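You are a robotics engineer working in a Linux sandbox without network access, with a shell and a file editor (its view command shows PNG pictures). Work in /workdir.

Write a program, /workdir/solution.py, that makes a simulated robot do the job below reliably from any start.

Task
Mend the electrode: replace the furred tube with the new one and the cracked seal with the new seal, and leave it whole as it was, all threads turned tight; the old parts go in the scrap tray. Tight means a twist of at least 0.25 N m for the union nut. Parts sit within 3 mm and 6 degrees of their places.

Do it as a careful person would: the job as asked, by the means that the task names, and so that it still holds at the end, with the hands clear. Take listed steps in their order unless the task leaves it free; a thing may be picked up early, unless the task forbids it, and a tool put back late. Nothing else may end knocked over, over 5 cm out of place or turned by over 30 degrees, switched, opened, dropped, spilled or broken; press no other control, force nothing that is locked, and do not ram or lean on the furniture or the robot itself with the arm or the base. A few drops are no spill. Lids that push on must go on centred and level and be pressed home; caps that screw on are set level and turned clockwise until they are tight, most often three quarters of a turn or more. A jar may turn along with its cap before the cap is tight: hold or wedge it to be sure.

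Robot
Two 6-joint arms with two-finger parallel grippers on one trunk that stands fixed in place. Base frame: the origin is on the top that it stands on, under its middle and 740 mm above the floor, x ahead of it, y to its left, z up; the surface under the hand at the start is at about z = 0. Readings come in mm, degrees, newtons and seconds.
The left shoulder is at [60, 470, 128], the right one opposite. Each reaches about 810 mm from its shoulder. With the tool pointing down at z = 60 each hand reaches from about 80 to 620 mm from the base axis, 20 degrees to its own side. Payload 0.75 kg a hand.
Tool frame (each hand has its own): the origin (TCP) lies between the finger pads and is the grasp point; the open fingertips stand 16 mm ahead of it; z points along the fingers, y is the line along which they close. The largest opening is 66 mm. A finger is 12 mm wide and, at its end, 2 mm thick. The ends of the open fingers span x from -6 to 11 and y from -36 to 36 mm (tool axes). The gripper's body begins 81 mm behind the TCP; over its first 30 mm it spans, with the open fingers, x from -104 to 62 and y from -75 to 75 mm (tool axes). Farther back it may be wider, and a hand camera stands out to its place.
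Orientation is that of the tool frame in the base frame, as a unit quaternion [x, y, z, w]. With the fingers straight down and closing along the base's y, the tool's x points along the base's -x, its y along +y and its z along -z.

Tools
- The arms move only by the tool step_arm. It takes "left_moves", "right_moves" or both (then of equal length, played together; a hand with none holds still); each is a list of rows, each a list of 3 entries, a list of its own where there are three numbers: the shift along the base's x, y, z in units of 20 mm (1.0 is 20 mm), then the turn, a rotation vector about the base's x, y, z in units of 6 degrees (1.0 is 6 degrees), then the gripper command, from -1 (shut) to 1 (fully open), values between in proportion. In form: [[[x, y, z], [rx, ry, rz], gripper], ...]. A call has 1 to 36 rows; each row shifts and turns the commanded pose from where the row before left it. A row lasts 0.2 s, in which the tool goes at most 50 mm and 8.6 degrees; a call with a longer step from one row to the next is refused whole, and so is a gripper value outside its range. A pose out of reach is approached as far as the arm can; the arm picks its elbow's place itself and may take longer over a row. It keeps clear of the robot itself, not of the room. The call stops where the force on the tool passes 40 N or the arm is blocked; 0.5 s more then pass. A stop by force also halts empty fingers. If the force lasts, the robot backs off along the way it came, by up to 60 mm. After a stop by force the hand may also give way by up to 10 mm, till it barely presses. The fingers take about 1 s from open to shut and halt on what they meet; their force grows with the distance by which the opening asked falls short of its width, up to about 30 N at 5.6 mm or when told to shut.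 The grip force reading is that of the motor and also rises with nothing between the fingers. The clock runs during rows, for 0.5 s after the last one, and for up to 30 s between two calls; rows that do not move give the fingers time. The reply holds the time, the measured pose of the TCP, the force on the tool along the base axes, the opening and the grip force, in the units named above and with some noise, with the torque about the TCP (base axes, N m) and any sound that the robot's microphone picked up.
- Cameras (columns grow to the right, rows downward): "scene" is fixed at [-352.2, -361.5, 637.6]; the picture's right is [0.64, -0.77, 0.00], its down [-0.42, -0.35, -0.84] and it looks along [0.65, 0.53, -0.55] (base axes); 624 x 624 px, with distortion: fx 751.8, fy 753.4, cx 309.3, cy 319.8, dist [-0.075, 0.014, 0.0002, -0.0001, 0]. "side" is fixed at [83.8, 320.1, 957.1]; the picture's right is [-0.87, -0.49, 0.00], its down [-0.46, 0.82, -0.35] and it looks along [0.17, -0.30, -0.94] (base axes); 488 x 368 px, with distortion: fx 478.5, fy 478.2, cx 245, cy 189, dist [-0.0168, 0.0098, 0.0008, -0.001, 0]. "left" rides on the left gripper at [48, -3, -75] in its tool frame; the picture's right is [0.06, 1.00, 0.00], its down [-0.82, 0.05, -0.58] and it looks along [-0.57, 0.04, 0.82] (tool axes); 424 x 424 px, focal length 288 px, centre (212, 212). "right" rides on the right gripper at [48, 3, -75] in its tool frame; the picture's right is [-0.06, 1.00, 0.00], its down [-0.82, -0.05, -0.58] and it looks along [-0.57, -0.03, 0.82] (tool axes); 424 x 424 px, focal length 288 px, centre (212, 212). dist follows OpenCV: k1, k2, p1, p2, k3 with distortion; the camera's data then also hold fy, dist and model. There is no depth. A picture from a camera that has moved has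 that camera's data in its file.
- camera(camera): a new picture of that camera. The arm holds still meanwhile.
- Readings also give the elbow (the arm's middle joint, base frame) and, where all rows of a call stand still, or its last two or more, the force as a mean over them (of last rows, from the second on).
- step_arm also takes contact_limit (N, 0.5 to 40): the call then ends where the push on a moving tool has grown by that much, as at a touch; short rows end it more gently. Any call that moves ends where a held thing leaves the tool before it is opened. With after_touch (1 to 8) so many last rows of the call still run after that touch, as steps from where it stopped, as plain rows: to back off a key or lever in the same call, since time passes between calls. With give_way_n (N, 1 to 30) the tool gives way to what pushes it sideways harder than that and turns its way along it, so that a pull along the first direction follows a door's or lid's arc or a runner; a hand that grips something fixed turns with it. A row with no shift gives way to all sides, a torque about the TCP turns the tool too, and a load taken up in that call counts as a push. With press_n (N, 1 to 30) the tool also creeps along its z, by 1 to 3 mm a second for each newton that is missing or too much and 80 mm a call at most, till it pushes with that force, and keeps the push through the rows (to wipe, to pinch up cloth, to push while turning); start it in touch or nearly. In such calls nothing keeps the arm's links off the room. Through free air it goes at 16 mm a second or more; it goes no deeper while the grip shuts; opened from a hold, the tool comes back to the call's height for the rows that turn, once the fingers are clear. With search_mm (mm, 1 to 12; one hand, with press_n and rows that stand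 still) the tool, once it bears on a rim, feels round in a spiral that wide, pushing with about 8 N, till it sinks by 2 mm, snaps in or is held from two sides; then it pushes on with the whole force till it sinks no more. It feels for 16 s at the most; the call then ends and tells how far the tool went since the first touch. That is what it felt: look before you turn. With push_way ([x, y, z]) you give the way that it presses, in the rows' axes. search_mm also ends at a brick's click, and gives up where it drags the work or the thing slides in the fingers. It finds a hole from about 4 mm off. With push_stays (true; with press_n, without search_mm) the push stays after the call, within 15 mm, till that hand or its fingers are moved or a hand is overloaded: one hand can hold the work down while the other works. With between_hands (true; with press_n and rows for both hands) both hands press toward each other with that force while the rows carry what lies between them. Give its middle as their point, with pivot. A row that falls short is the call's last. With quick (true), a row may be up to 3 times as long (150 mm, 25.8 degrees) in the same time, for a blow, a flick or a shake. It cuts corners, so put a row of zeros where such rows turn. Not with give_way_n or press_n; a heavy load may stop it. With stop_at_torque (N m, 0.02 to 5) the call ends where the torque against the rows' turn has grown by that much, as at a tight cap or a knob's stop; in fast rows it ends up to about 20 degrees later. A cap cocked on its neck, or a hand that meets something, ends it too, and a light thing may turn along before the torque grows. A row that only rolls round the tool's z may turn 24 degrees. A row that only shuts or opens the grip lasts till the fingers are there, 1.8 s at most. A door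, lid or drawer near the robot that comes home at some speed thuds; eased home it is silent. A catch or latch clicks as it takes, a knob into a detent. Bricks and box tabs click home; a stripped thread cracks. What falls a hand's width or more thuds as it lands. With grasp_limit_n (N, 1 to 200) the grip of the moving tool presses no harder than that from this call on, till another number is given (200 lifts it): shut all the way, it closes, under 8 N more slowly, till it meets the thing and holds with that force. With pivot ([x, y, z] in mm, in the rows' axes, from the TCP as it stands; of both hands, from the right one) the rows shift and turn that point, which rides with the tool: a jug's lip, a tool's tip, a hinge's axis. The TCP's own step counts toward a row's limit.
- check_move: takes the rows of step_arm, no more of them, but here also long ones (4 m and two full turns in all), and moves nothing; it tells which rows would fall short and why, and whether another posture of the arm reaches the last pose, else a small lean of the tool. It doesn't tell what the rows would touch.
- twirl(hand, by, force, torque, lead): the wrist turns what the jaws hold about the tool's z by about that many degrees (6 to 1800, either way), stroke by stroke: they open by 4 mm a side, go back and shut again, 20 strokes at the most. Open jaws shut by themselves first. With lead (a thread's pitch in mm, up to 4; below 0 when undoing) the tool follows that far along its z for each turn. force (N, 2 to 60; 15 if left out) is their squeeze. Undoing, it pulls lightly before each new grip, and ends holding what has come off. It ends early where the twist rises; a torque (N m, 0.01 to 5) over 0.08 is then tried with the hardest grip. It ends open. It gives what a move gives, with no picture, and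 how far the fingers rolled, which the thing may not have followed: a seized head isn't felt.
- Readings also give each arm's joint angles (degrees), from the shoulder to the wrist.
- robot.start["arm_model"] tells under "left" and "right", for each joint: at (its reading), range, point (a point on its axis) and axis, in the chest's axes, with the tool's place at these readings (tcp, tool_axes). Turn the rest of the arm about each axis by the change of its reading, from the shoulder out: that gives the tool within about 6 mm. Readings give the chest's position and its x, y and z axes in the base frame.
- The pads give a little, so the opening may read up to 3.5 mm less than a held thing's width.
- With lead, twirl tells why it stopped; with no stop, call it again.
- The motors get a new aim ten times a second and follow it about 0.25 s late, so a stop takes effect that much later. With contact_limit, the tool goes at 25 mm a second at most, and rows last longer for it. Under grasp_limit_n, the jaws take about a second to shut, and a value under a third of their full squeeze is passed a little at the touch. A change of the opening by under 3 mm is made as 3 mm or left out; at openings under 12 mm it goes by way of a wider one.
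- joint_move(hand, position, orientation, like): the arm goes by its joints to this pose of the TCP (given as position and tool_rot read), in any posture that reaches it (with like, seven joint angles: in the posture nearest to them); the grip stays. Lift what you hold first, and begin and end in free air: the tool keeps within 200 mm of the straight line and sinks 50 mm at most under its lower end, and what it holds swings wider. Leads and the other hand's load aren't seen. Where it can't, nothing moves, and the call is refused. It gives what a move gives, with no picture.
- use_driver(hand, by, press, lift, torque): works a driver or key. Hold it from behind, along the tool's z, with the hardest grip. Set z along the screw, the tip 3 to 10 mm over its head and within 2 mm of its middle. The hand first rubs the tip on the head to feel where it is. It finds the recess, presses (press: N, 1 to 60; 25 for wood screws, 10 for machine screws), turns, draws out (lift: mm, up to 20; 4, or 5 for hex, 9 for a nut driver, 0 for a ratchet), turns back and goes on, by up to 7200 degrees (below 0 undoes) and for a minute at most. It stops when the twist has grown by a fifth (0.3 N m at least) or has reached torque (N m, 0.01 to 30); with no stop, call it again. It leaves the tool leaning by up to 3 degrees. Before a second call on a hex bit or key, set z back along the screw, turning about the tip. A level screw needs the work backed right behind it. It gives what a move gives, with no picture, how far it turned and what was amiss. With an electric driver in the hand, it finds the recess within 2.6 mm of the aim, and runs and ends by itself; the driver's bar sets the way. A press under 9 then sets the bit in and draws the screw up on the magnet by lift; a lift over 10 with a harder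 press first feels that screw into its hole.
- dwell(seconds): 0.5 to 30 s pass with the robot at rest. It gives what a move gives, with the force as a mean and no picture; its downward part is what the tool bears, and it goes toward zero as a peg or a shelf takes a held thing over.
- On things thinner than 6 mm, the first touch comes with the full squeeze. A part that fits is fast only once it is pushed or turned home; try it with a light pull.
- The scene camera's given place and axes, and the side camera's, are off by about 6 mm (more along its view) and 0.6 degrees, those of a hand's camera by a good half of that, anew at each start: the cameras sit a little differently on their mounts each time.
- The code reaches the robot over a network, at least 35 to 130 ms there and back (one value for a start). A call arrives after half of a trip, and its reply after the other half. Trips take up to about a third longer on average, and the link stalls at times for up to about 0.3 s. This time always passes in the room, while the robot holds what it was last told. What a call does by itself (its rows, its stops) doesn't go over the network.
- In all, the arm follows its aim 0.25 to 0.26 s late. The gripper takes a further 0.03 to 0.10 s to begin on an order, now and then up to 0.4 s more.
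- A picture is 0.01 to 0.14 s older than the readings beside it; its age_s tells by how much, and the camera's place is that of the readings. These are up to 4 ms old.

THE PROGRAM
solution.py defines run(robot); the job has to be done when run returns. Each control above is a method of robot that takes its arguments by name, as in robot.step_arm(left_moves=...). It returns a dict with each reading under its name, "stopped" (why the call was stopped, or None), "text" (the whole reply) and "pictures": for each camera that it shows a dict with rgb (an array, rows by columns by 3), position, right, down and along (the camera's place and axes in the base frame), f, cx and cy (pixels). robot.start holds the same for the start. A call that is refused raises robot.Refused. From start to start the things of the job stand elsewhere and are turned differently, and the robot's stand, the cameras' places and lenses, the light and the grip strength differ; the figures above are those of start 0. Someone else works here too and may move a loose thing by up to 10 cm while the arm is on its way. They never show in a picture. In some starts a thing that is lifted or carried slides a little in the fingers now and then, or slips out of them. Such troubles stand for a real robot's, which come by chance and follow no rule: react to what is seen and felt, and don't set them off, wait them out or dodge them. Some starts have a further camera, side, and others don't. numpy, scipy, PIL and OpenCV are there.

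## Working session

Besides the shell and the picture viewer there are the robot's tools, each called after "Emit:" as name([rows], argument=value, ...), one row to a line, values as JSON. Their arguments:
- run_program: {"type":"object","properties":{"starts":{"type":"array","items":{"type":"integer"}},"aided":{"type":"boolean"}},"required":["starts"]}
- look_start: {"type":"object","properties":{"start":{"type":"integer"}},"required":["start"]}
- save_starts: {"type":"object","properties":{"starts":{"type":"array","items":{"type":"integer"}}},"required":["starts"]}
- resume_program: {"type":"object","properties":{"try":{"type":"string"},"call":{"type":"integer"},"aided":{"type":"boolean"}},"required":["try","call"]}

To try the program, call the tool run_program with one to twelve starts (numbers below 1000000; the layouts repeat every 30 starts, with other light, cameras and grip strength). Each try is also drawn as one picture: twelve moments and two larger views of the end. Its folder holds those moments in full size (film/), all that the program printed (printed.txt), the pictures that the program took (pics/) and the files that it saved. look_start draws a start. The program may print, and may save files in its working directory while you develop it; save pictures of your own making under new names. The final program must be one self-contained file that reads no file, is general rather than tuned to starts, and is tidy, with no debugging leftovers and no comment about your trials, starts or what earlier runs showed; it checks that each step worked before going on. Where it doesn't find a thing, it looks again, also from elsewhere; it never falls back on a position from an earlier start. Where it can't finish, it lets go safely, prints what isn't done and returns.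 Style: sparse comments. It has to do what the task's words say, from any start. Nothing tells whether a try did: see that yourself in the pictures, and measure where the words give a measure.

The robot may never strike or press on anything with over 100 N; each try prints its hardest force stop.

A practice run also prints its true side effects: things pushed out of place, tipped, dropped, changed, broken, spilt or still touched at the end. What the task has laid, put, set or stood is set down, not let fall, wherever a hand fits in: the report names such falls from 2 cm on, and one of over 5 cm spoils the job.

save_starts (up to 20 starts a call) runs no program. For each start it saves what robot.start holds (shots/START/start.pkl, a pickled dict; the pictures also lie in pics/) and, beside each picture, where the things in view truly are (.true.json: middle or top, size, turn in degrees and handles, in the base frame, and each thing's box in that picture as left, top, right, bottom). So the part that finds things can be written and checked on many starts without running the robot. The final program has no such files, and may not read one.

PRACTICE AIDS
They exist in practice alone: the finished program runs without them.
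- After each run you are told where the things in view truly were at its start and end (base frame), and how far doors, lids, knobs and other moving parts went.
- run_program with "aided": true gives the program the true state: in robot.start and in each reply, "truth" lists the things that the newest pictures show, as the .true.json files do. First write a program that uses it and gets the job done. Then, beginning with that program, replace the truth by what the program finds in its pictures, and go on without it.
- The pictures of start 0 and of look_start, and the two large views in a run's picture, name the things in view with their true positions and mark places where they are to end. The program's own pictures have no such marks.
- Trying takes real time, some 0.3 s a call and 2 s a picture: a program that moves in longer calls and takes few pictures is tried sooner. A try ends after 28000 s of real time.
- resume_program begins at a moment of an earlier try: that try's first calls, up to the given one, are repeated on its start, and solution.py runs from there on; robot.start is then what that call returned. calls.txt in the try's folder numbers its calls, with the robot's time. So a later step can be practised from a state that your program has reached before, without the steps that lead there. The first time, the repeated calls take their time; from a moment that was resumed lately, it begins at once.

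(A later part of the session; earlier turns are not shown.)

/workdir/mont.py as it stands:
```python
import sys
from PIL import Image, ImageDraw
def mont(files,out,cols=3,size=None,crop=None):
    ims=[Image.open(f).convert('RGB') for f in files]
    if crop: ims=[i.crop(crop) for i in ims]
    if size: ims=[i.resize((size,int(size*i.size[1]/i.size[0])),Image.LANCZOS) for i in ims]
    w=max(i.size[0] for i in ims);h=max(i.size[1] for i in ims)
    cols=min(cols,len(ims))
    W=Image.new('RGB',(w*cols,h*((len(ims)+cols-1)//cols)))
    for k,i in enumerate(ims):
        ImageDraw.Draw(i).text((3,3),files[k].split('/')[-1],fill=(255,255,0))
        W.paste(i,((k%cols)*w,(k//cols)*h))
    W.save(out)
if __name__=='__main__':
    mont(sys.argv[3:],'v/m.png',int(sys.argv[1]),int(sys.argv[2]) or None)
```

View /workdir/v/m.png

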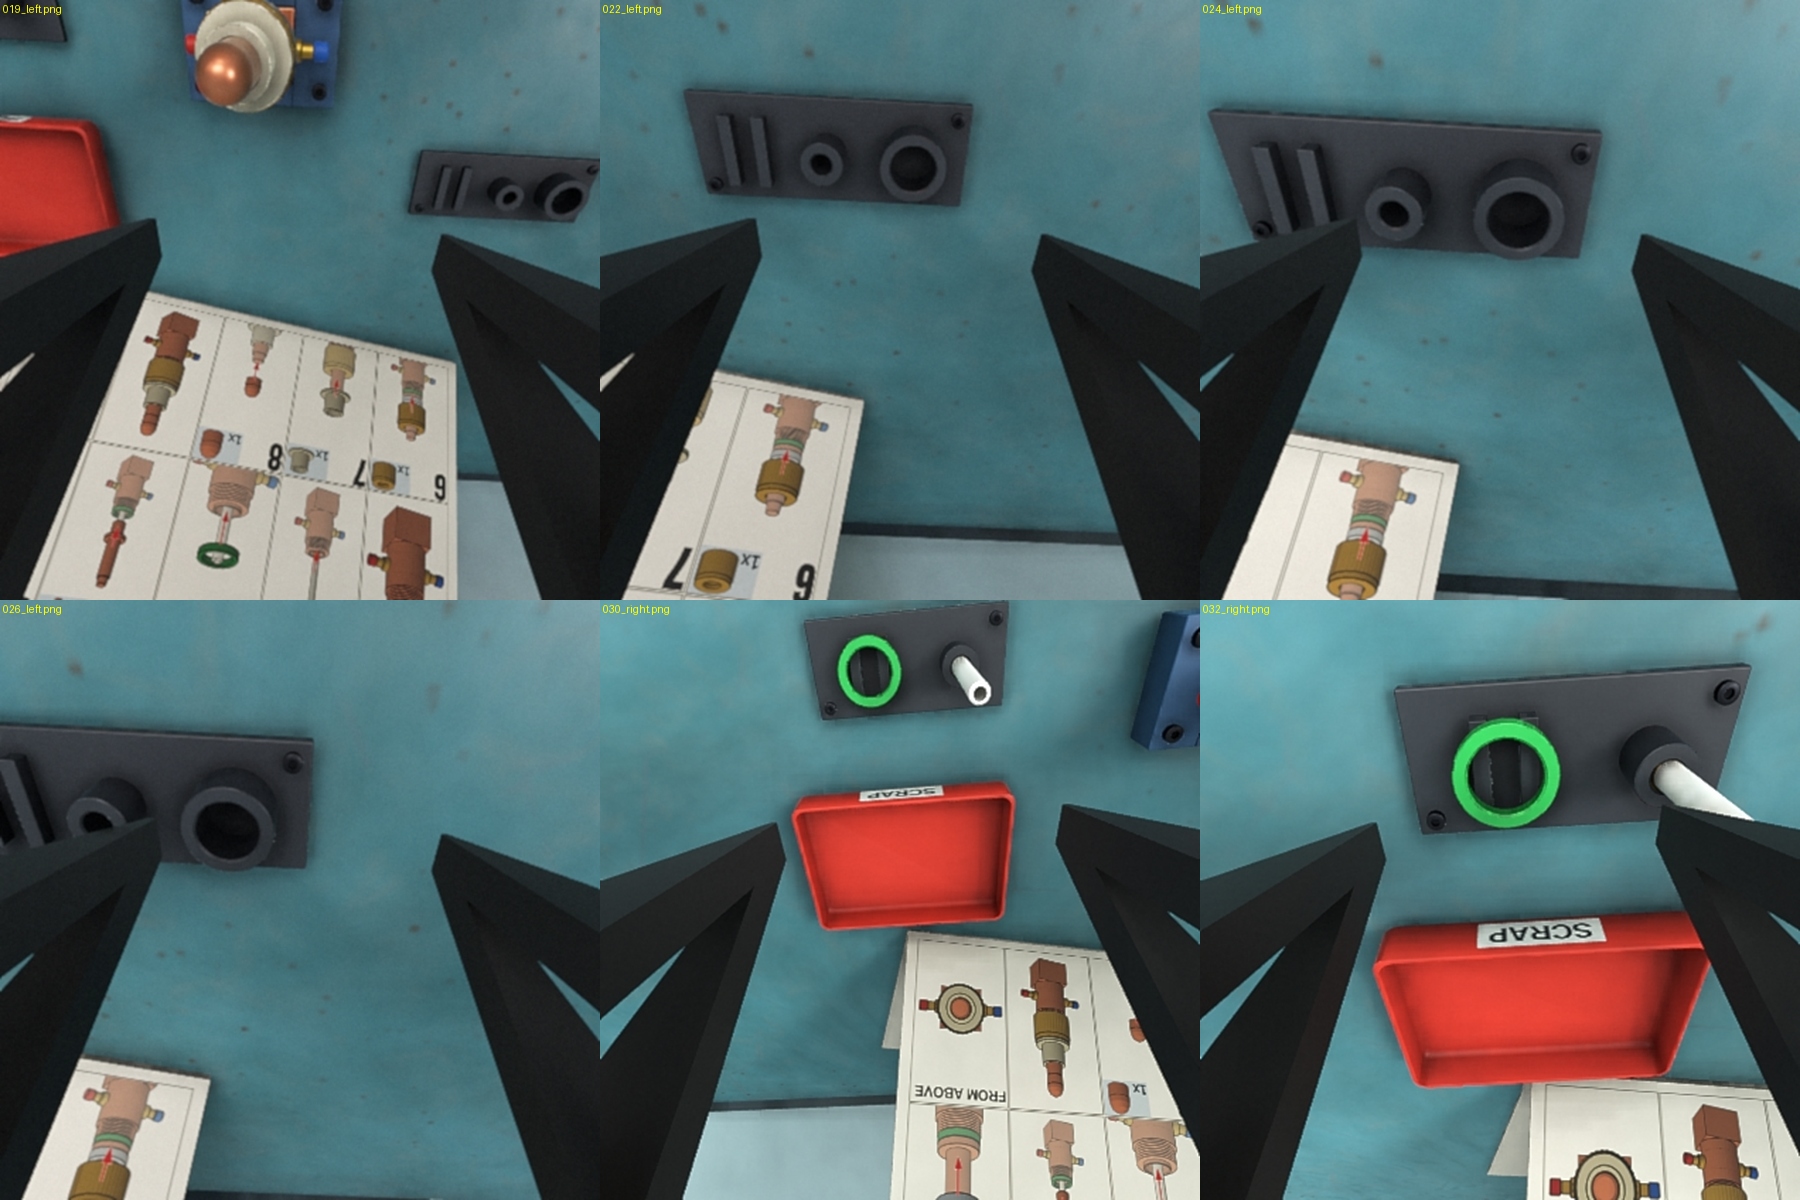

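```bash
cd /workdir; mkdir -p dev; cat > dev/base0.py <<'E'
import pickle
import numpy as np
from scipy.spatial.transform import Rotation as Rot
LOG=[]
def ori(head, tilt=0.0):
    return (Rot.from_euler('z', head, degrees=True)*Rot.from_euler('y', -tilt, degrees=True)).as_matrix() @ np.diag([-1.,1,-1])
class Bot:
    def __init__(s, robot):
        s.r=robot; s.last=robot.start; s.g={'left':1.0,'right':1.0}; s.n=0
        LOG.append(('start',{},robot.start))
    def call(s,name,**kw):
        r=getattr(s.r,name)(**kw); s.n+=1
        if 'left_position' in r: s.last=r
        LOG.append((name,kw,dict(r)))
        return r
    def pose(s,h):
        q=np.array(s.last[h+'_tool_rot'])
        return np.array(s.last[h+'_position']), Rot.from_quat(q).as_matrix()
    def shift(s,h,d,rv=(0,0,0),speed=25,still=1,**kw):
        d=np.array(d,float); rv=np.array(rv,float)
        n=int(max(np.ceil(np.linalg.norm(d)/speed), np.ceil(np.linalg.norm(rv)/7),1))
        rows=[[list(d/n/20),list(rv/n/6),s.g[h]] for _ in range(n)]+[[[0,0,0],[0,0,0],s.g[h]]]*still
        return s.call('step_arm',**{h+'_moves':rows},**kw)
    def go(s,h,p,R,it=2,**kw):
        for i in range(it):
            p0,R0=s.pose(h)
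            r=s.shift(h,np.array(p)-p0,Rot.from_matrix(R@R0.T).as_rotvec(degrees=True),**kw)
        return r
    def pic(s,c): return s.call('camera',camera=c)['pictures'][c]
    def save(s): pickle.dump(LOG,open('log.pkl','wb'))
E
cat > dev/e1.py <<'E'
def run(robot):
    b=Bot(robot)
    try:
        b.go('right',[250,-250,300],ori(0),1)
        for p,hd,t in [((210,100,260),0,0),((210,100,200),0,0),((210,100,200),-68,0),((200,130,230),-68,0),((210,100,200),-68,25),((160,100,200),0,20),((210,100,200),-130,0),((260,130,240),-150,10),((200,230,250),-90,0),((200,230,250),-30,0),((260,290,200),0,0),((280,290,120),0,0),((280,320,100),-40,0),((270,300,100),-90,10),((280,320,90),-40,30),((280,300,240),-40,0)]:
            b.go('left',p,ori(hd,t)); b.pic('left')
        b.go('left',(210,100,230),ori(-68),3)
        for ax in range(3):
            for s in [1]*8+[-1]*12+[1]*4:
                d=np.zeros(3); d[ax]=s
                b.shift('left',d,still=0)
        b.go('left',(280,330,260),ori(-30),1)
        for p,hd,t in [((170,-100,220),0,0),((190,-90,130),0,0),((190,-130,130),70,0),((200,-80,130),70,30),((180,-20,220),70,20),((210,100,210),75,45),((210,60,200),75,35),((210,-60,250),75,20)]:
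            b.go('right',p,ori(hd,t)); b.pic('right')
    finally: b.save()
E
cat dev/base0.py dev/e1.py > solution.py
```

```text
(no output)
```

Emit:
run_program(starts=[0])

```text
start 0: the program ran to its end; ended at 138 s after 149 calls; force stops 0; side effects: none; picture: runs/004_start0/film.png
truly, at the start (base frame, mm): new tube middle [190.0, -62.0, 49.0], turned -90.0 degrees; new seal middle [190.0, -112.0, 17.0], turned -90.0 degrees; electrode shank middle [210.0, 100.0, 113.0], turned -90.0 degrees; spatter guard middle [210.0, 100.0, 122.0], turned -90.0 degrees; union nut middle [210.0, 100.0, 91.0], turned -90.0 degrees; electrode tip middle [210.0, 100.0, 162.0], turned -90.0 degrees; scrap tray top [320.0, -100.0, 4.0], turned -90.0 degrees; electrode holder middle [210.0, 100.0, 43.0], turned -90.0 degrees; scrap tray middle [320.0, -100.0, 13.0], turned -90.0 degrees; leaflet middle [540.0, 79.0, 133.0], turned -103.0 degrees
truly, at the end (base frame, mm): new tube middle [190.0, -62.0, 49.0], turned -90.0 degrees; new seal middle [190.0, -112.0, 17.0], turned -90.0 degrees; electrode shank middle [210.0, 100.0, 113.0], turned -90.0 degrees; spatter guard middle [210.0, 100.0, 122.0], turned -90.0 degrees; union nut middle [210.0, 100.0, 91.0], turned -90.0 degrees; electrode tip middle [210.0, 100.0, 162.0], turned -90.0 degrees; scrap tray top [320.0, -100.0, 4.0], turned -90.0 degrees; electrode holder middle [210.0, 100.0, 43.0], turned -90.0 degrees; scrap tray middle [320.0, -100.0, 13.0], turned -90.0 degrees; leaflet middle [540.0, 79.0, 133.0], turned -103.0 degrees
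```

```bash
cd /workdir; ls runs/004_start0; python3 mont.py 6 330 $(ls runs/004_start0/pics/*t.png | grep -v 000_); python3 - <<'E'
import pickle,numpy as np
L=pickle.load(open('runs/004_start0/log.pkl','rb'))
prev=None
out=[]
for n,kw,r in L:
    if n=='step_arm' and 'left_moves' in kw and len(kw['left_moves'])==1:
        p=np.array(r['left_position'])
        out.append('%s->%s'%(int(sum(kw['left_moves'][0][0])*20), np.round(p-[210,100,230],1)))
    if r.get('stopped'): print(r['stopped'])
for i in range(0,72,4): print(' '.join(out[i:i+4]))
E
```

```text
calls.txt
film
film.png
log.pkl
pics
printed.txt
solution.py
1->[ 0.  -2.1 -0.6] 1->[ 0.  -2.1 -0.6] 1->[ 0.2 -2.1 -0.6] 1->[ 0.5 -2.1 -0.5]
1->[ 2.  -1.8  0. ] 1->[ 3.5 -1.4  0.1] 1->[ 4.  -1.3  0.2] 1->[ 4.9 -1.4  0.6]
-1->[ 5.  -1.5  0.7] -1->[ 5.  -1.5  0.7] -1->[ 4.7 -1.7  0.7] -1->[ 4.4 -2.1  0.5]
-1->[ 3.6 -2.3  0.6] -1->[ 2.7 -2.3 -0.1] -1->[ 1.6 -2.6 -0.3] -1->[ 0.6 -3.1 -0.3]
-1->[-0.5 -3.3 -0.6] -1->[-1.  -3.  -1.3] -1->[-2.5 -3.4 -1.3] -1->[-3.4 -3.8 -1.9]
1->[-3.4 -3.7 -2.1] 1->[-3.5 -3.7 -2.2] 1->[-2.7 -3.2 -2.2] 1->[-2.6 -3.2 -2.2]
1->[-1.9 -3.  -2.1] 1->[-1.4 -2.8 -2.1] 1->[-1.3 -1.9 -3.3] 1->[-1.2 -1.4 -4. ]
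1->[-1.5 -0.4 -5.9] 1->[-1.5  0.3 -7.1] 1->[-1.5  0.4 -7.1] 1->[-1.7  0.9 -8.1]
-1->[-1.7  1.  -8.1] -1->[-1.7  1.  -8. ] -1->[-1.7  1.  -7.9] -1->[-1.6  1.  -7.6]
-1->[-1.4  0.4 -6.1] -1->[-1.1 -0.5 -4.8] -1->[-1.1 -0.6 -4.6] -1->[-0.6 -2.2 -1.7]
-1->[-0.6 -2.3 -1.5] -1->[-0.7 -2.9 -0.2] -1->[-0.4 -4.3  1.6] -1->[-0.4 -4.9  0.9]
1->[-0.4 -5.   1. ] 1->[-0.4 -5.1  0.9] 1->[-0.4 -5.   0.7] 1->[-0.8 -4.5 -0.3]
1->[-0.9 -4.1 -0.8] 1->[-0.9 -3.8 -0.9] 1->[-0.9 -3.  -0.7] 1->[-1.  -2.9 -0.6]
1->[-1.2 -2.5  0. ] 1->[-1.2 -2.2  0.2] 1->[-1.  -1.9  1.3] 1->[-1.1 -1.9  2. ]
-1->[-1.  -2.   2.5] -1->[-1.1 -1.9  2.6] -1->[-1.  -2.   2.6] -1->[-0.9 -2.8  2.4]
-1->[-0.8 -3.1  2. ] -1->[-0.7 -2.6  0.9] -1->[-0.6 -3.   0.5] -1->[-0.5 -3.1  0.4]
-1->[-0.6 -3.5 -0.3] -1->[-0.9 -2.8 -3.6] -1->[-0.8 -3.1 -3.9] -1->[-0.9 -3.  -4.7]
1->[-1.  -2.9 -4.8] 1->[-1.  -2.9 -4.9] 1->[-1.  -2.9 -4.9] 1->[-0.9 -2.9 -4.8]
```

View /workdir/v/m.png

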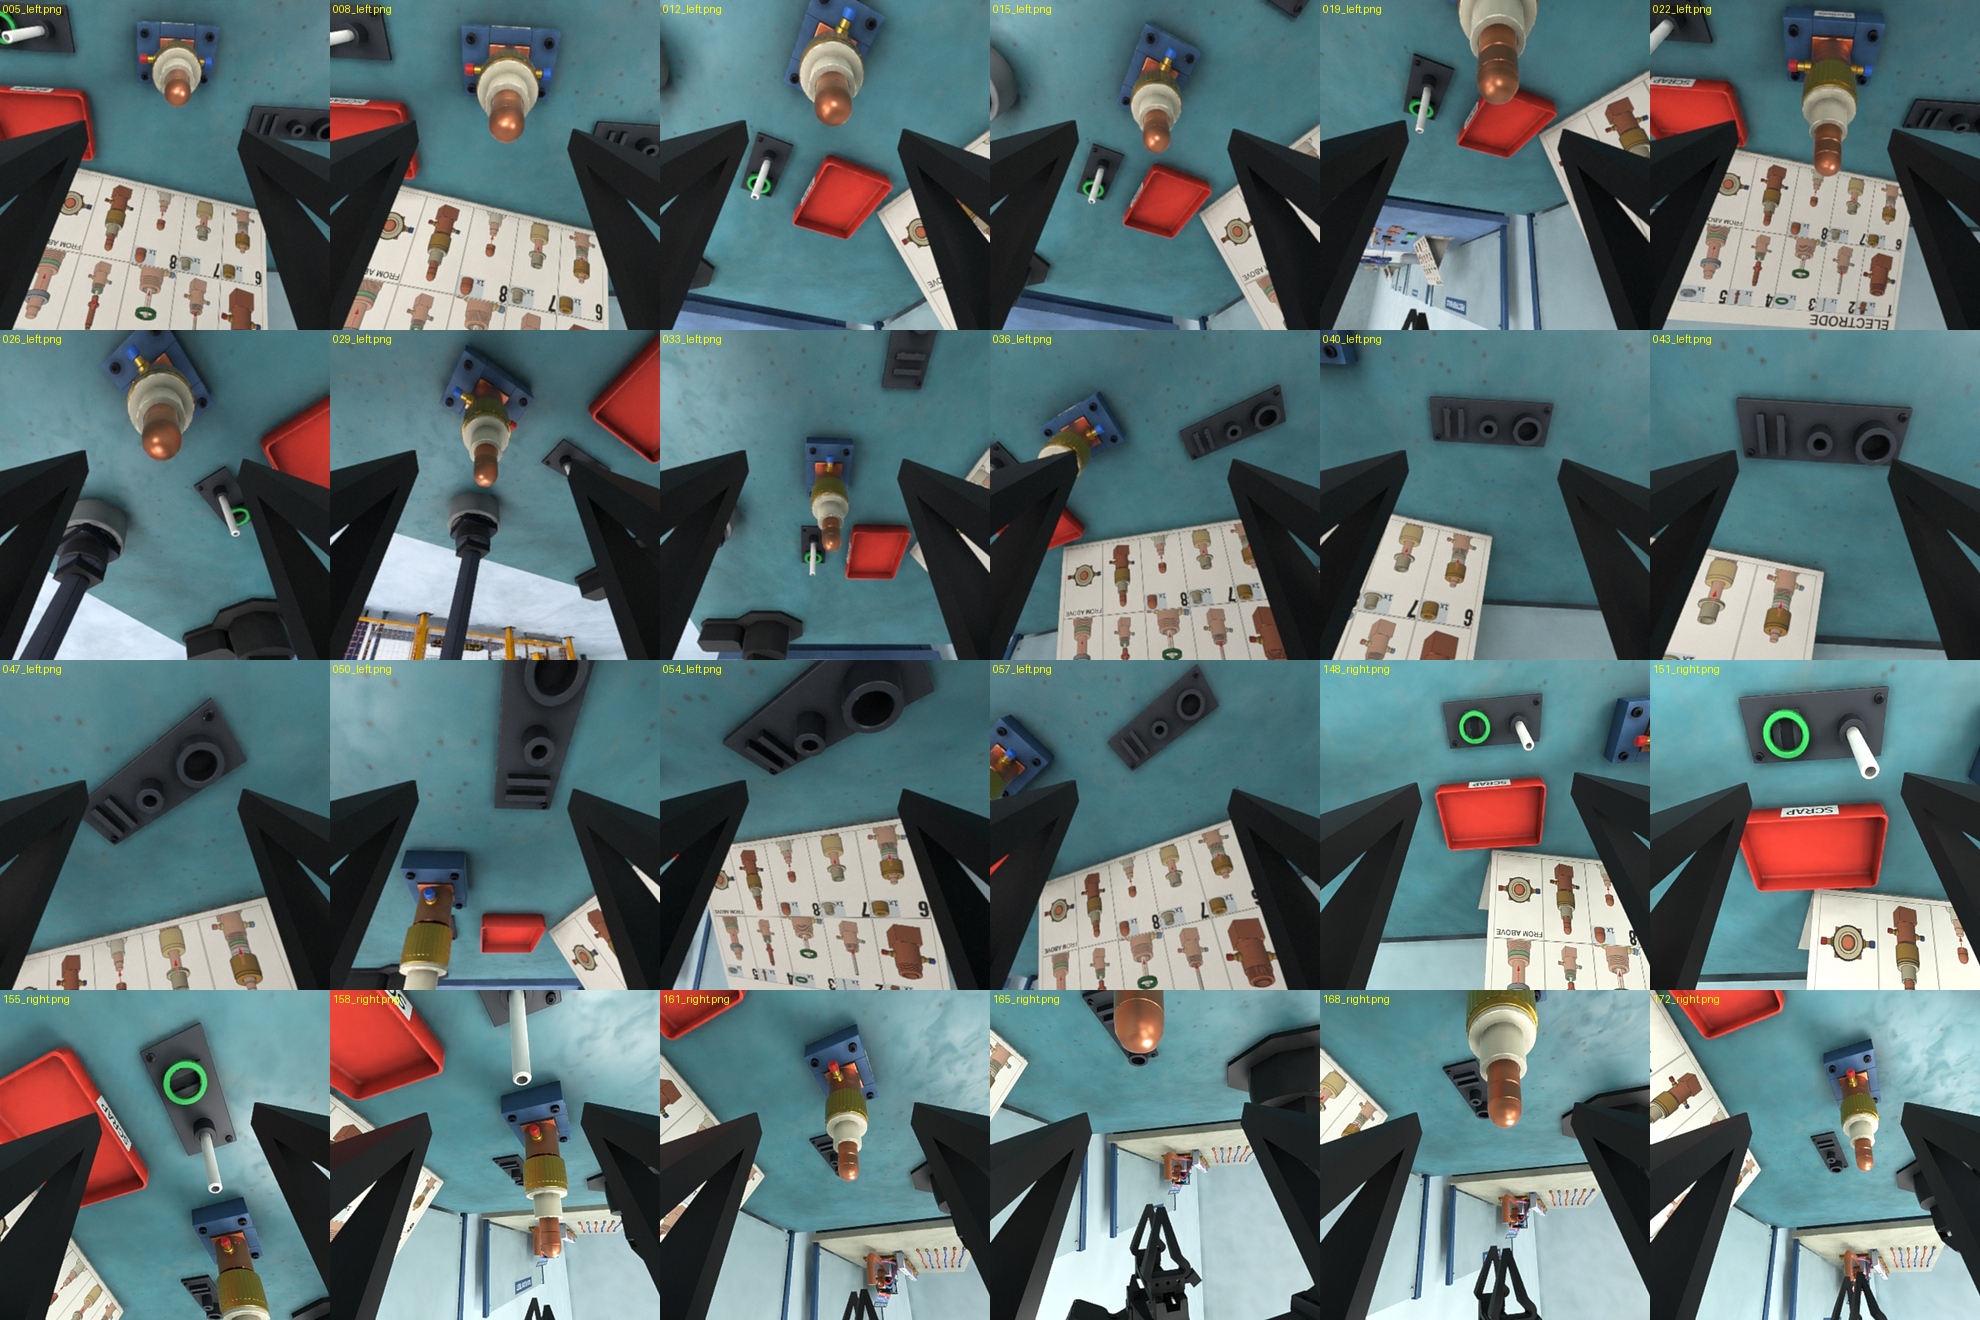

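```bash
cd /workdir; cat > dev/kin0.py <<'E'
import numpy as np
from scipy.spatial.transform import Rotation as Rot
J=[0,1,3,4,5,6]
class Kin:
    def __init__(s,start,h):
        m=start['arm_model'][h]; c=np.array(start['chest position'])
        s.at=np.array(m['at'])[J]; s.pt=np.array(m['point'])[J]+c; s.ax=np.array(m['axis'])[J]
        s.ax/=np.linalg.norm(s.ax,axis=1)[:,None]
        s.T0=np.eye(4); s.T0[:3,3]=np.array(m['tcp'])+c; s.T0[:3,:3]=Rot.from_matrix(np.array(m['tool_axes']).T).as_matrix()
    def fk(s,q,jac=False):
        T=np.eye(4); A=[];P=[]
        for i in range(6):
            A.append(T[:3,:3]@s.ax[i]); P.append(T[:3,:3]@s.pt[i]+T[:3,3])
            R=Rot.from_rotvec(s.ax[i]*np.radians(q[i]-s.at[i])).as_matrix()
            M=np.eye(4); M[:3,:3]=R; M[:3,3]=s.pt[i]-R@s.pt[i]; T=T@M
        T=T@s.T0
        if not jac: return T
        A=np.array(A);P=np.array(P)
        return T,np.vstack([np.radians(np.cross(A,T[:3,3]-P)).T,A.T])
    def ik(s,T,q):
        q=np.array(q,float)
        for _ in range(30):
            F,Jm=s.fk(q,True)
            e=np.r_[T[:3,3]-F[:3,3],Rot.from_matrix(T[:3,:3]@F[:3,:3].T).as_rotvec(degrees=True)]
            if np.abs(e).max()<1e-3: break
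            q+=np.clip(np.linalg.solve(Jm,e),-20,20)
        return q
def Tof(r,h):
    T=np.eye(4); T[:3,3]=r[h+'_position']; T[:3,:3]=Rot.from_quat(r[h+'_tool_rot']).as_matrix(); return T
E
cat > dev/a1.py <<'E'
import pickle,sys
from kin0 import *
import matplotlib; matplotlib.use('Agg'); import matplotlib.pyplot as plt
L=pickle.load(open(sys.argv[1],'rb')); st=L[0][2]
h='left'; K=Kin(st,h); C=Tof(st,h); out=[]; ee=[]
for n,kw,r in L[1:]:
    if n!='step_arm' or h+'_moves' not in kw: continue
    for row in kw[h+'_moves']:
        C[:3,3]+=np.array(row[0])*20; C[:3,:3]=Rot.from_rotvec(np.array(row[1])*6,degrees=True).as_matrix()@C[:3,:3]
    q=np.array(r[h+'_joint angles'])[J]; T=Tof(r,h)
    ee.append(K.fk(q)[:3,3]-T[:3,3])
    qm=K.ik(T,q); qc=K.ik(C,q); out.append(np.r_[qm,qc])
print('fk err',np.abs(ee).max(0),np.std(ee,0))
o=np.array(out); f,a=plt.subplots(6,2,figsize=(18,12))
for j in range(6):
    a[j,0].plot(o[:,6+j]-o[:,j],'.-'); a[j,0].grid(); a[j,1].plot(o[34:107,j],'.-'); a[j,1].plot(o[34:107,6+j],'.-'); a[j,1].grid()
plt.tight_layout(); plt.savefig('v/m.png',dpi=80)
E
python3 dev/a1.py runs/004_start0/log.pkl
```

```text
Traceback (most recent call last):
  File "/workdir/dev/a1.py", line 3, in <module>
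    import matplotlib; matplotlib.use('Agg'); import matplotlib.pyplot as plt
    ^^^^^^^^^^^^^^^^^
ModuleNotFoundError: No module named 'matplotlib'
```

```bash
cd /workdir; cat > dev/plot.py <<'E'
import cv2,numpy as np
COL=[(200,0,0),(0,0,220),(0,150,0),(0,150,200),(150,0,150),(0,0,0)]
def panel(series,w=800,h=170,title=''):
    im=np.full((h,w,3),255,np.uint8)
    lo=min(np.nanmin(s) for s in series); hi=max(np.nanmax(s) for s in series); hi+=1e-9
    for v in np.linspace(lo,hi,5):
        y=int(h-10-(v-lo)/(hi-lo)*(h-20)); cv2.line(im,(45,y),(w,y),(220,220,220)); cv2.putText(im,'%.2f'%v,(0,y+4),0,0.35,(0,0,0))
    for s,c in zip(series,COL):
        P=np.c_[50+np.arange(len(s))/max(len(s)-1,1)*(w-60),h-10-(np.array(s)-lo)/(hi-lo)*(h-20)].astype(np.int32)
        cv2.polylines(im,[P],False,c,1,cv2.LINE_AA)
        for p in P: cv2.circle(im,tuple(int(x) for x in p),2,c,-1)
    cv2.putText(im,title,(60,12),0,0.4,(0,0,0))
    return im
def grid(rows,out='/workdir/v/m.png'): cv2.imwrite(out,np.vstack([np.hstack(r) for r in rows]))
E
python3 - <<'E'
s=open('dev/a1.py').read()
s=s.replace("import matplotlib; matplotlib.use('Agg'); import matplotlib.pyplot as plt","from plot import *")
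s=s[:s.index("o=np.array(out)")]+"o=np.array(out); grid([[panel([o[:,6+j]-o[:,j]]),panel([o[34:107,j],o[34:107,6+j]])] for j in range(6)])\n"
open('dev/a1.py','w').write(s)
E
python3 dev/a1.py runs/004_start0/log.pkl
```

```text
fk err [0.51251965 0.50078226 0.90250596] [0.2149421  0.17106195 0.28258763]
```

View /workdir/v/m.png

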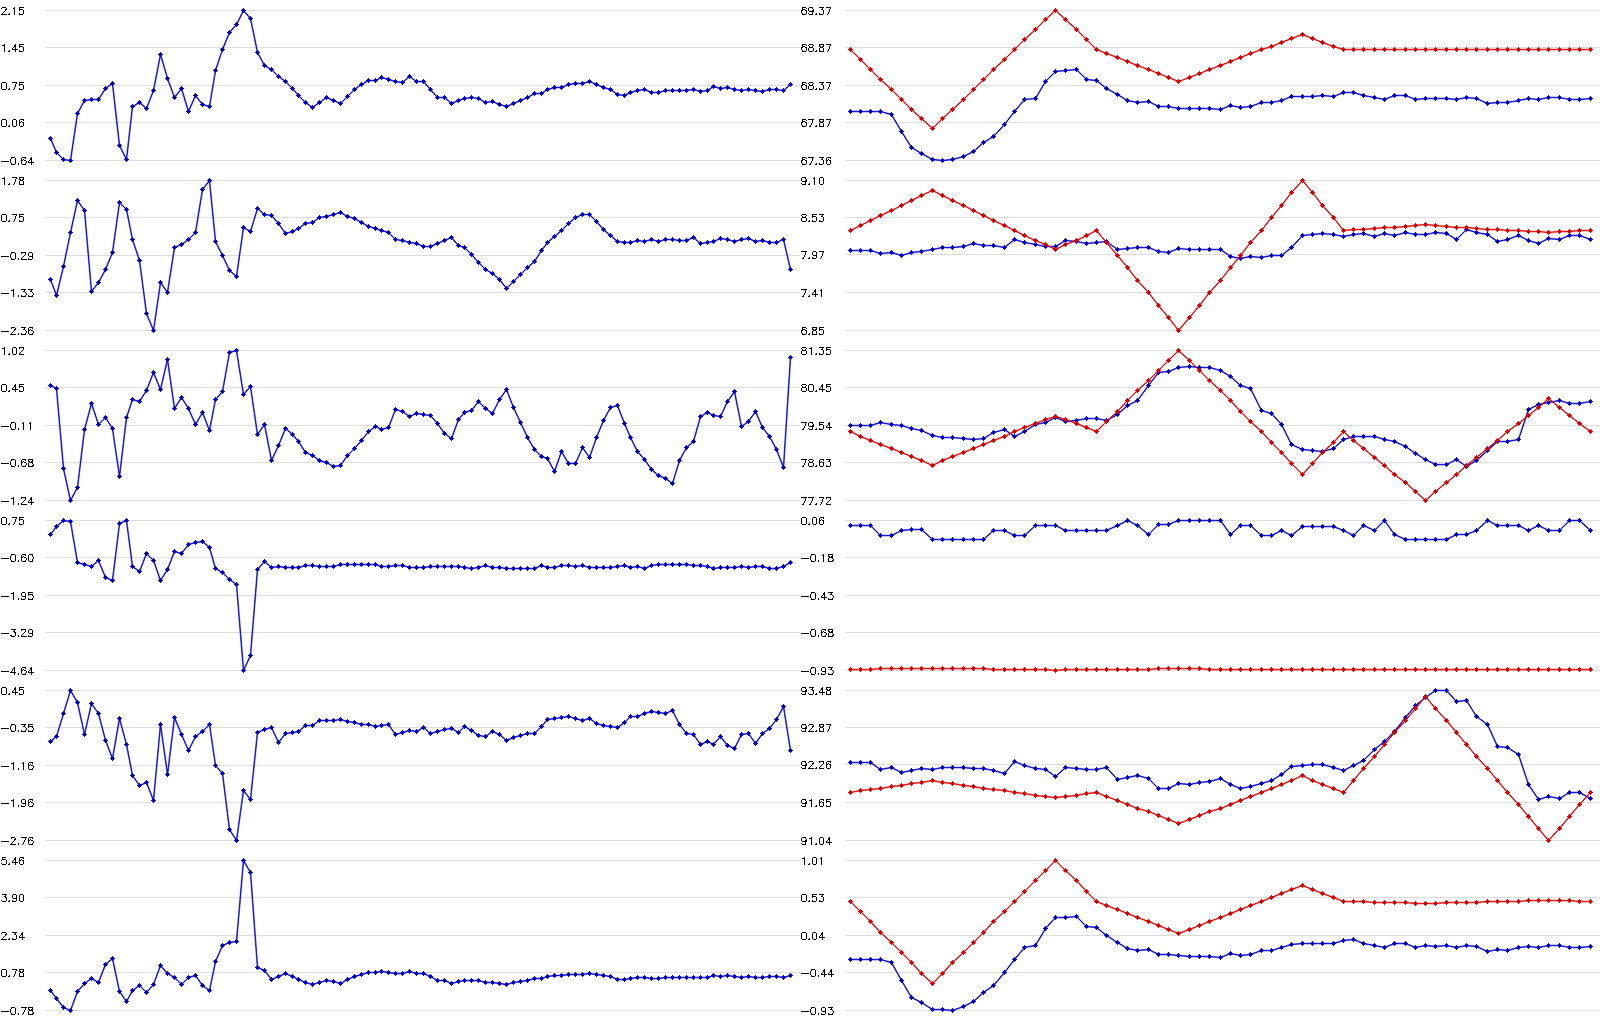

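```bash
cd /workdir; python3 - <<'E'
from PIL import Image
P='runs/004_start0/pics/'
items=[('022_left',(140,0,330,240)),('050_left',(60,230,200,424)),('158_right',(180,90,330,350)),('043_left',(100,70,350,190)),('151_right',(100,20,320,170))]
W=Image.new('RGB',(1900,1400))
pos=[(0,0),(680,0),(1300,0),(0,900),(1020,850)]
sc=[3.5,4.3,3.2,4,3.6]
for (n,c),p,s in zip(items,pos,sc):
    im=Image.open(P+n+'.png').crop(c); im=im.resize((int(im.size[0]*s),int(im.size[1]*s)),Image.BICUBIC).point(lambda v:255*(v/255)**0.7); W.paste(im,p)
W.save('v/m.png')
E
```

```text
(no output)
```

View /workdir/v/m.png

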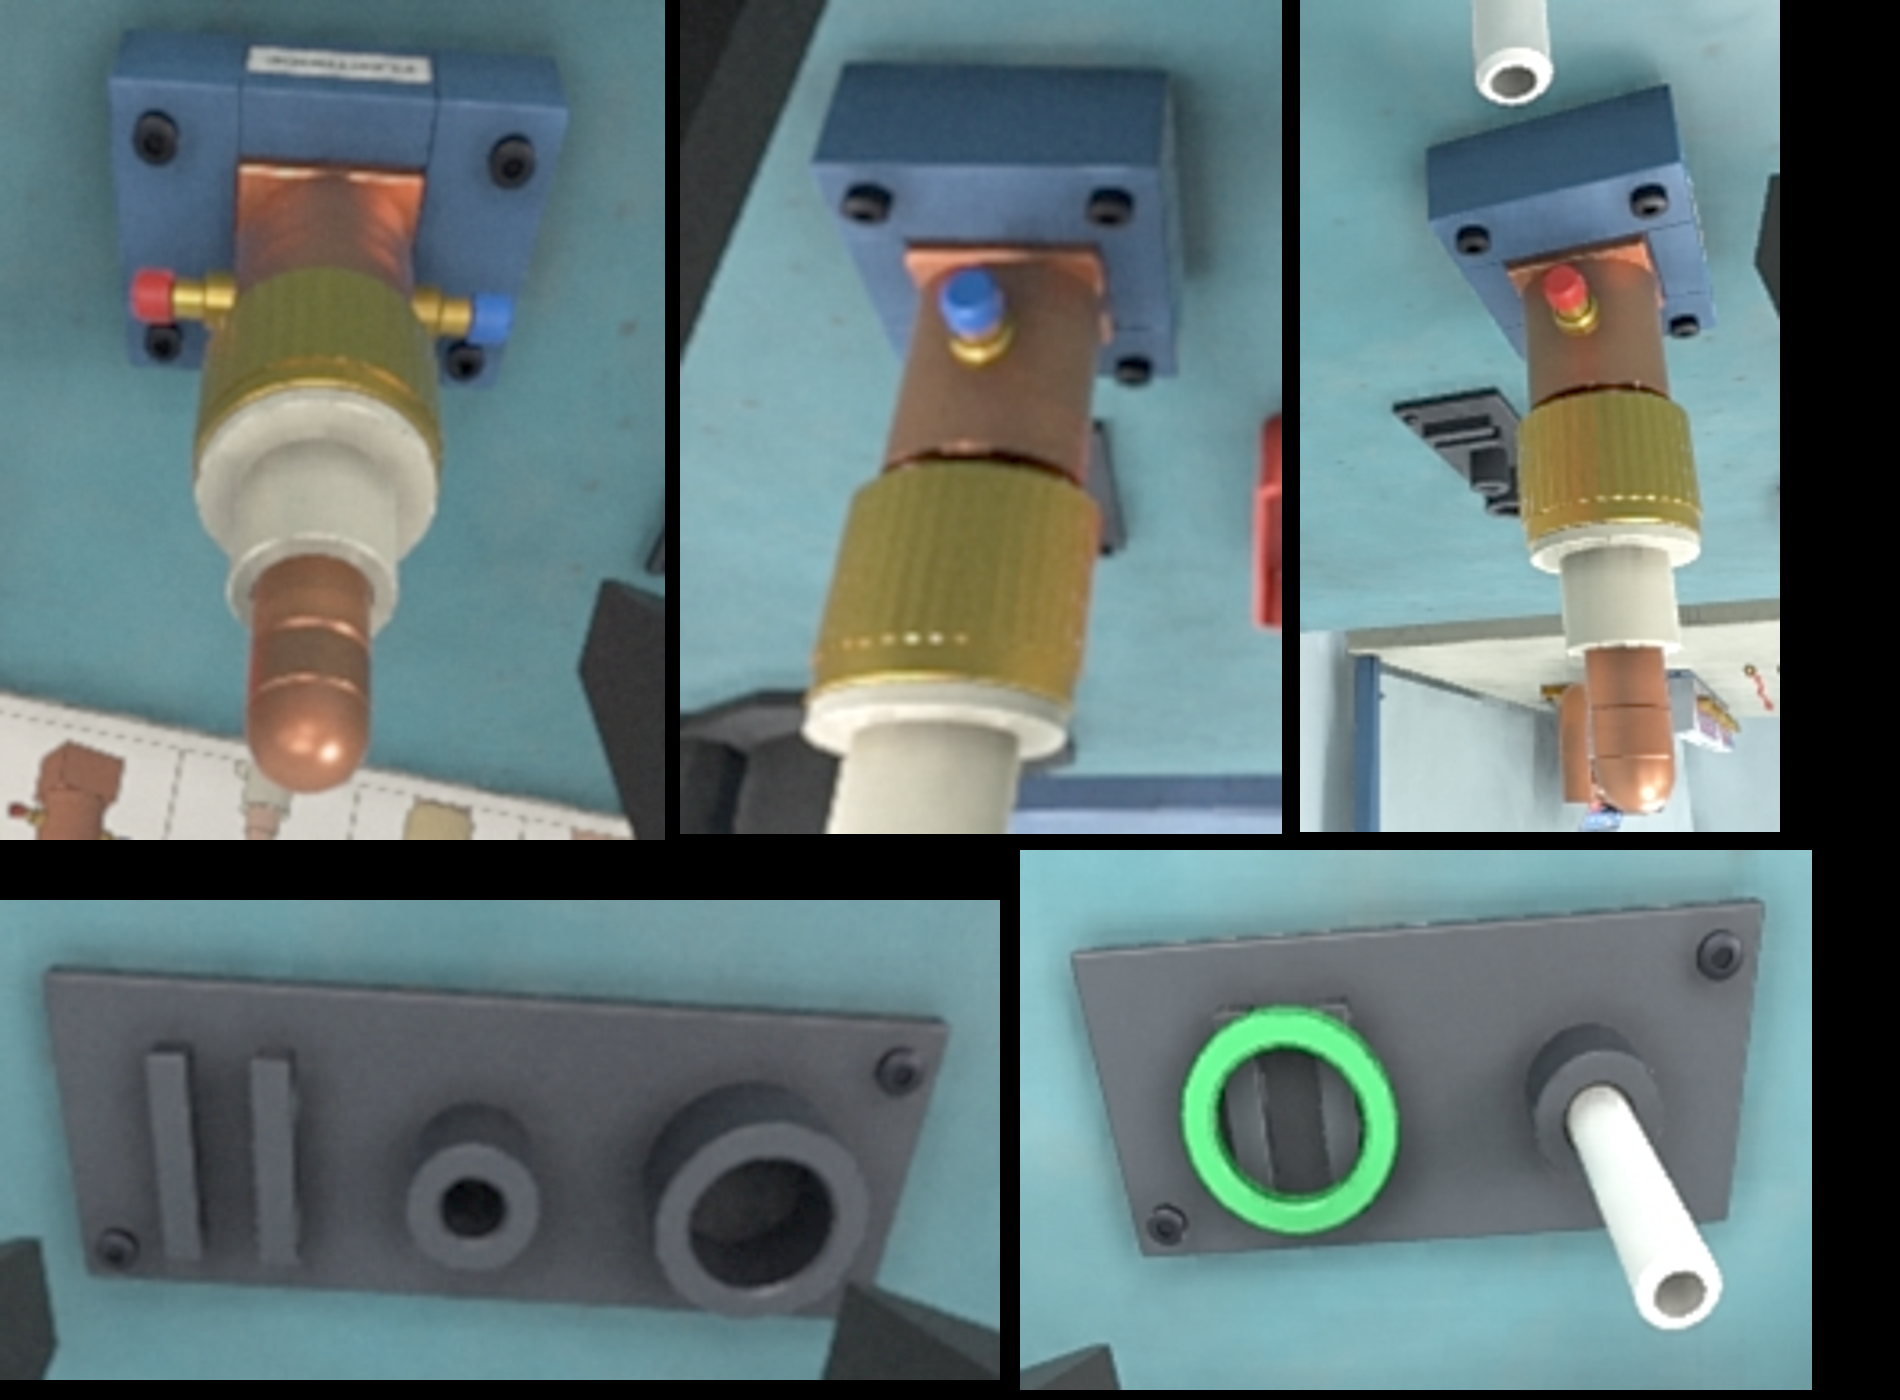

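```bash
cd /workdir; cat > dev/bp.py <<'E'
import json,numpy as np
def bp(name,uv,z,off,sc,org):
    c=json.load(open('runs/004_start0/pics/'+name+'.json'))
    u=(uv[0]-off[0])/sc+org[0]; v=(uv[1]-off[1])/sc+org[1]
    d=np.array(c['along'])+np.array(c['right'])*(u-212)/288+np.array(c['down'])*(v-212)/288
    p=np.array(c['position']); return p+d*(z-p[2])/d[2]
def show(name,pts,off,sc,org):
    P=[bp(name,p[:2],p[2],off,sc,org)[:2] for p in pts]
    print(name,P[0].round(1),[tuple((p-P[0]).round(1).tolist()) for p in P[1:]])
show('151_right',[(1290,1122,20),(1075,955,4),(1762,905,4),(1727,1218,4),(1143,1253,4),(1167,1222,7),(1720,955,7),(1598,1115,22),(1663,1115,22),(1215,1015,14),(1245,1015,14),(1322,1005,14),(1350,1005,14),(1397,1122,20),(1363,1122,20),(1680,1290,91)],(1020,850),3.6,(100,20))
show('043_left',[(762,1220,24),(869,1220,24),(834,1220,24),(45,975,4),(948,1025,4),(868,1318,4),(90,1275,4),(115,1248,7),(900,1073,7),(147,1053,14),(187,1053,14),(163,1258,14),(250,1060,14),(290,1060,14),(473,1207,22),(539,1207,22),(505,1207,22)],(0,900),4,(100,70))
show('022_left',[(310,730,163),(110,78,24),(568,105,24),(497,385,24),(130,362,24),(157,137,28),(512,163,28),(163,342,28),(465,362,28),(240,172,26),(425,178,26),(133,293,48),(512,320,48)],(0,0),3.5,(140,0))
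E
python3 dev/bp.py; python3 - <<'E'
from PIL import Image
import numpy as np
im=np.array(Image.open('/workdir/runs/004_start0/pics/022_left.png')).astype(float)
def c(x,y,im=im): return im[y-2:y+3,x-2:x+3].mean((0,1)).round()
print('table',c(130,60),c(330,30),'blue top',c(185,60),'blue side',c(190,14),'nut',c(230,92),'white',c(230,135),'copper',c(228,165),c(235,62))
im=np.array(Image.open('/workdir/runs/004_start0/pics/043_left.png')).astype(float)
print('table',c(200,60,im),'plate',c(200,110,im),'hole',c(218,146,im),'side',c(285,120,im),'finger',c(30,230,im))
im=np.array(Image.open('/workdir/runs/004_start0/pics/151_right.png')).astype(float)
print('table',c(200,20,im),'plate',c(220,70,im),'seal',c(175,66,im),'tube',c(272,118,im),'tray',c(210,230,im))
E
```

```text
151_right [ 182.8 -112.2] [(-24.9, -34.6), (-25.4, 79.0), (25.8, 78.9), (26.1, -34.1), (19.4, -27.4), (-19.0, 72.2), (1.4, 51.0), (2.0, 61.7), (-15.9, -10.9), (-15.6, -6.0), (-16.3, 6.8), (-16.1, 11.3), (1.0, 17.9), (0.7, 12.2), (4.4, 51.0)]
043_left [299.5 339.9] [(-1.1, 16.8), (-0.7, 11.3), (-24.8, -114.1), (-26.3, 28.5), (25.9, 30.0), (26.4, -113.0), (19.3, -107.1), (-19.3, 21.9), (-16.8, -96.8), (-17.2, -90.7), (17.4, -97.1), (-16.7, -81.1), (-17.1, -74.9), (1.6, -45.4), (0.9, -35.0), (1.3, -40.4)]
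022_left [218.3 109.1] [(-35.1, -44.6), (-36.8, 51.7), (31.7, 54.6), (32.3, -43.1), (-26.1, -34.7), (-26.3, 42.2), (23.1, -34.0), (22.8, 43.5), (-19.1, -16.6), (-20.8, 24.4), (-2.1, -38.8), (-2.1, 46.4)]
table [ 65. 104. 111.] [ 61.  98. 107.] blue top [47. 70. 98.] blue side [31. 56. 80.] nut [72. 72. 31.] white [153. 150. 129.] copper [93. 59. 39.] [74. 51. 42.]
table [ 78. 124. 132.] plate [54. 58. 63.] hole [6. 7. 8.] side [28. 32. 36.] finger [24. 28. 29.]
table [119. 164. 168.] plate [76. 82. 86.] seal [ 70. 215. 109.] tube [251. 255. 252.] tray [249.  73.  58.]
```

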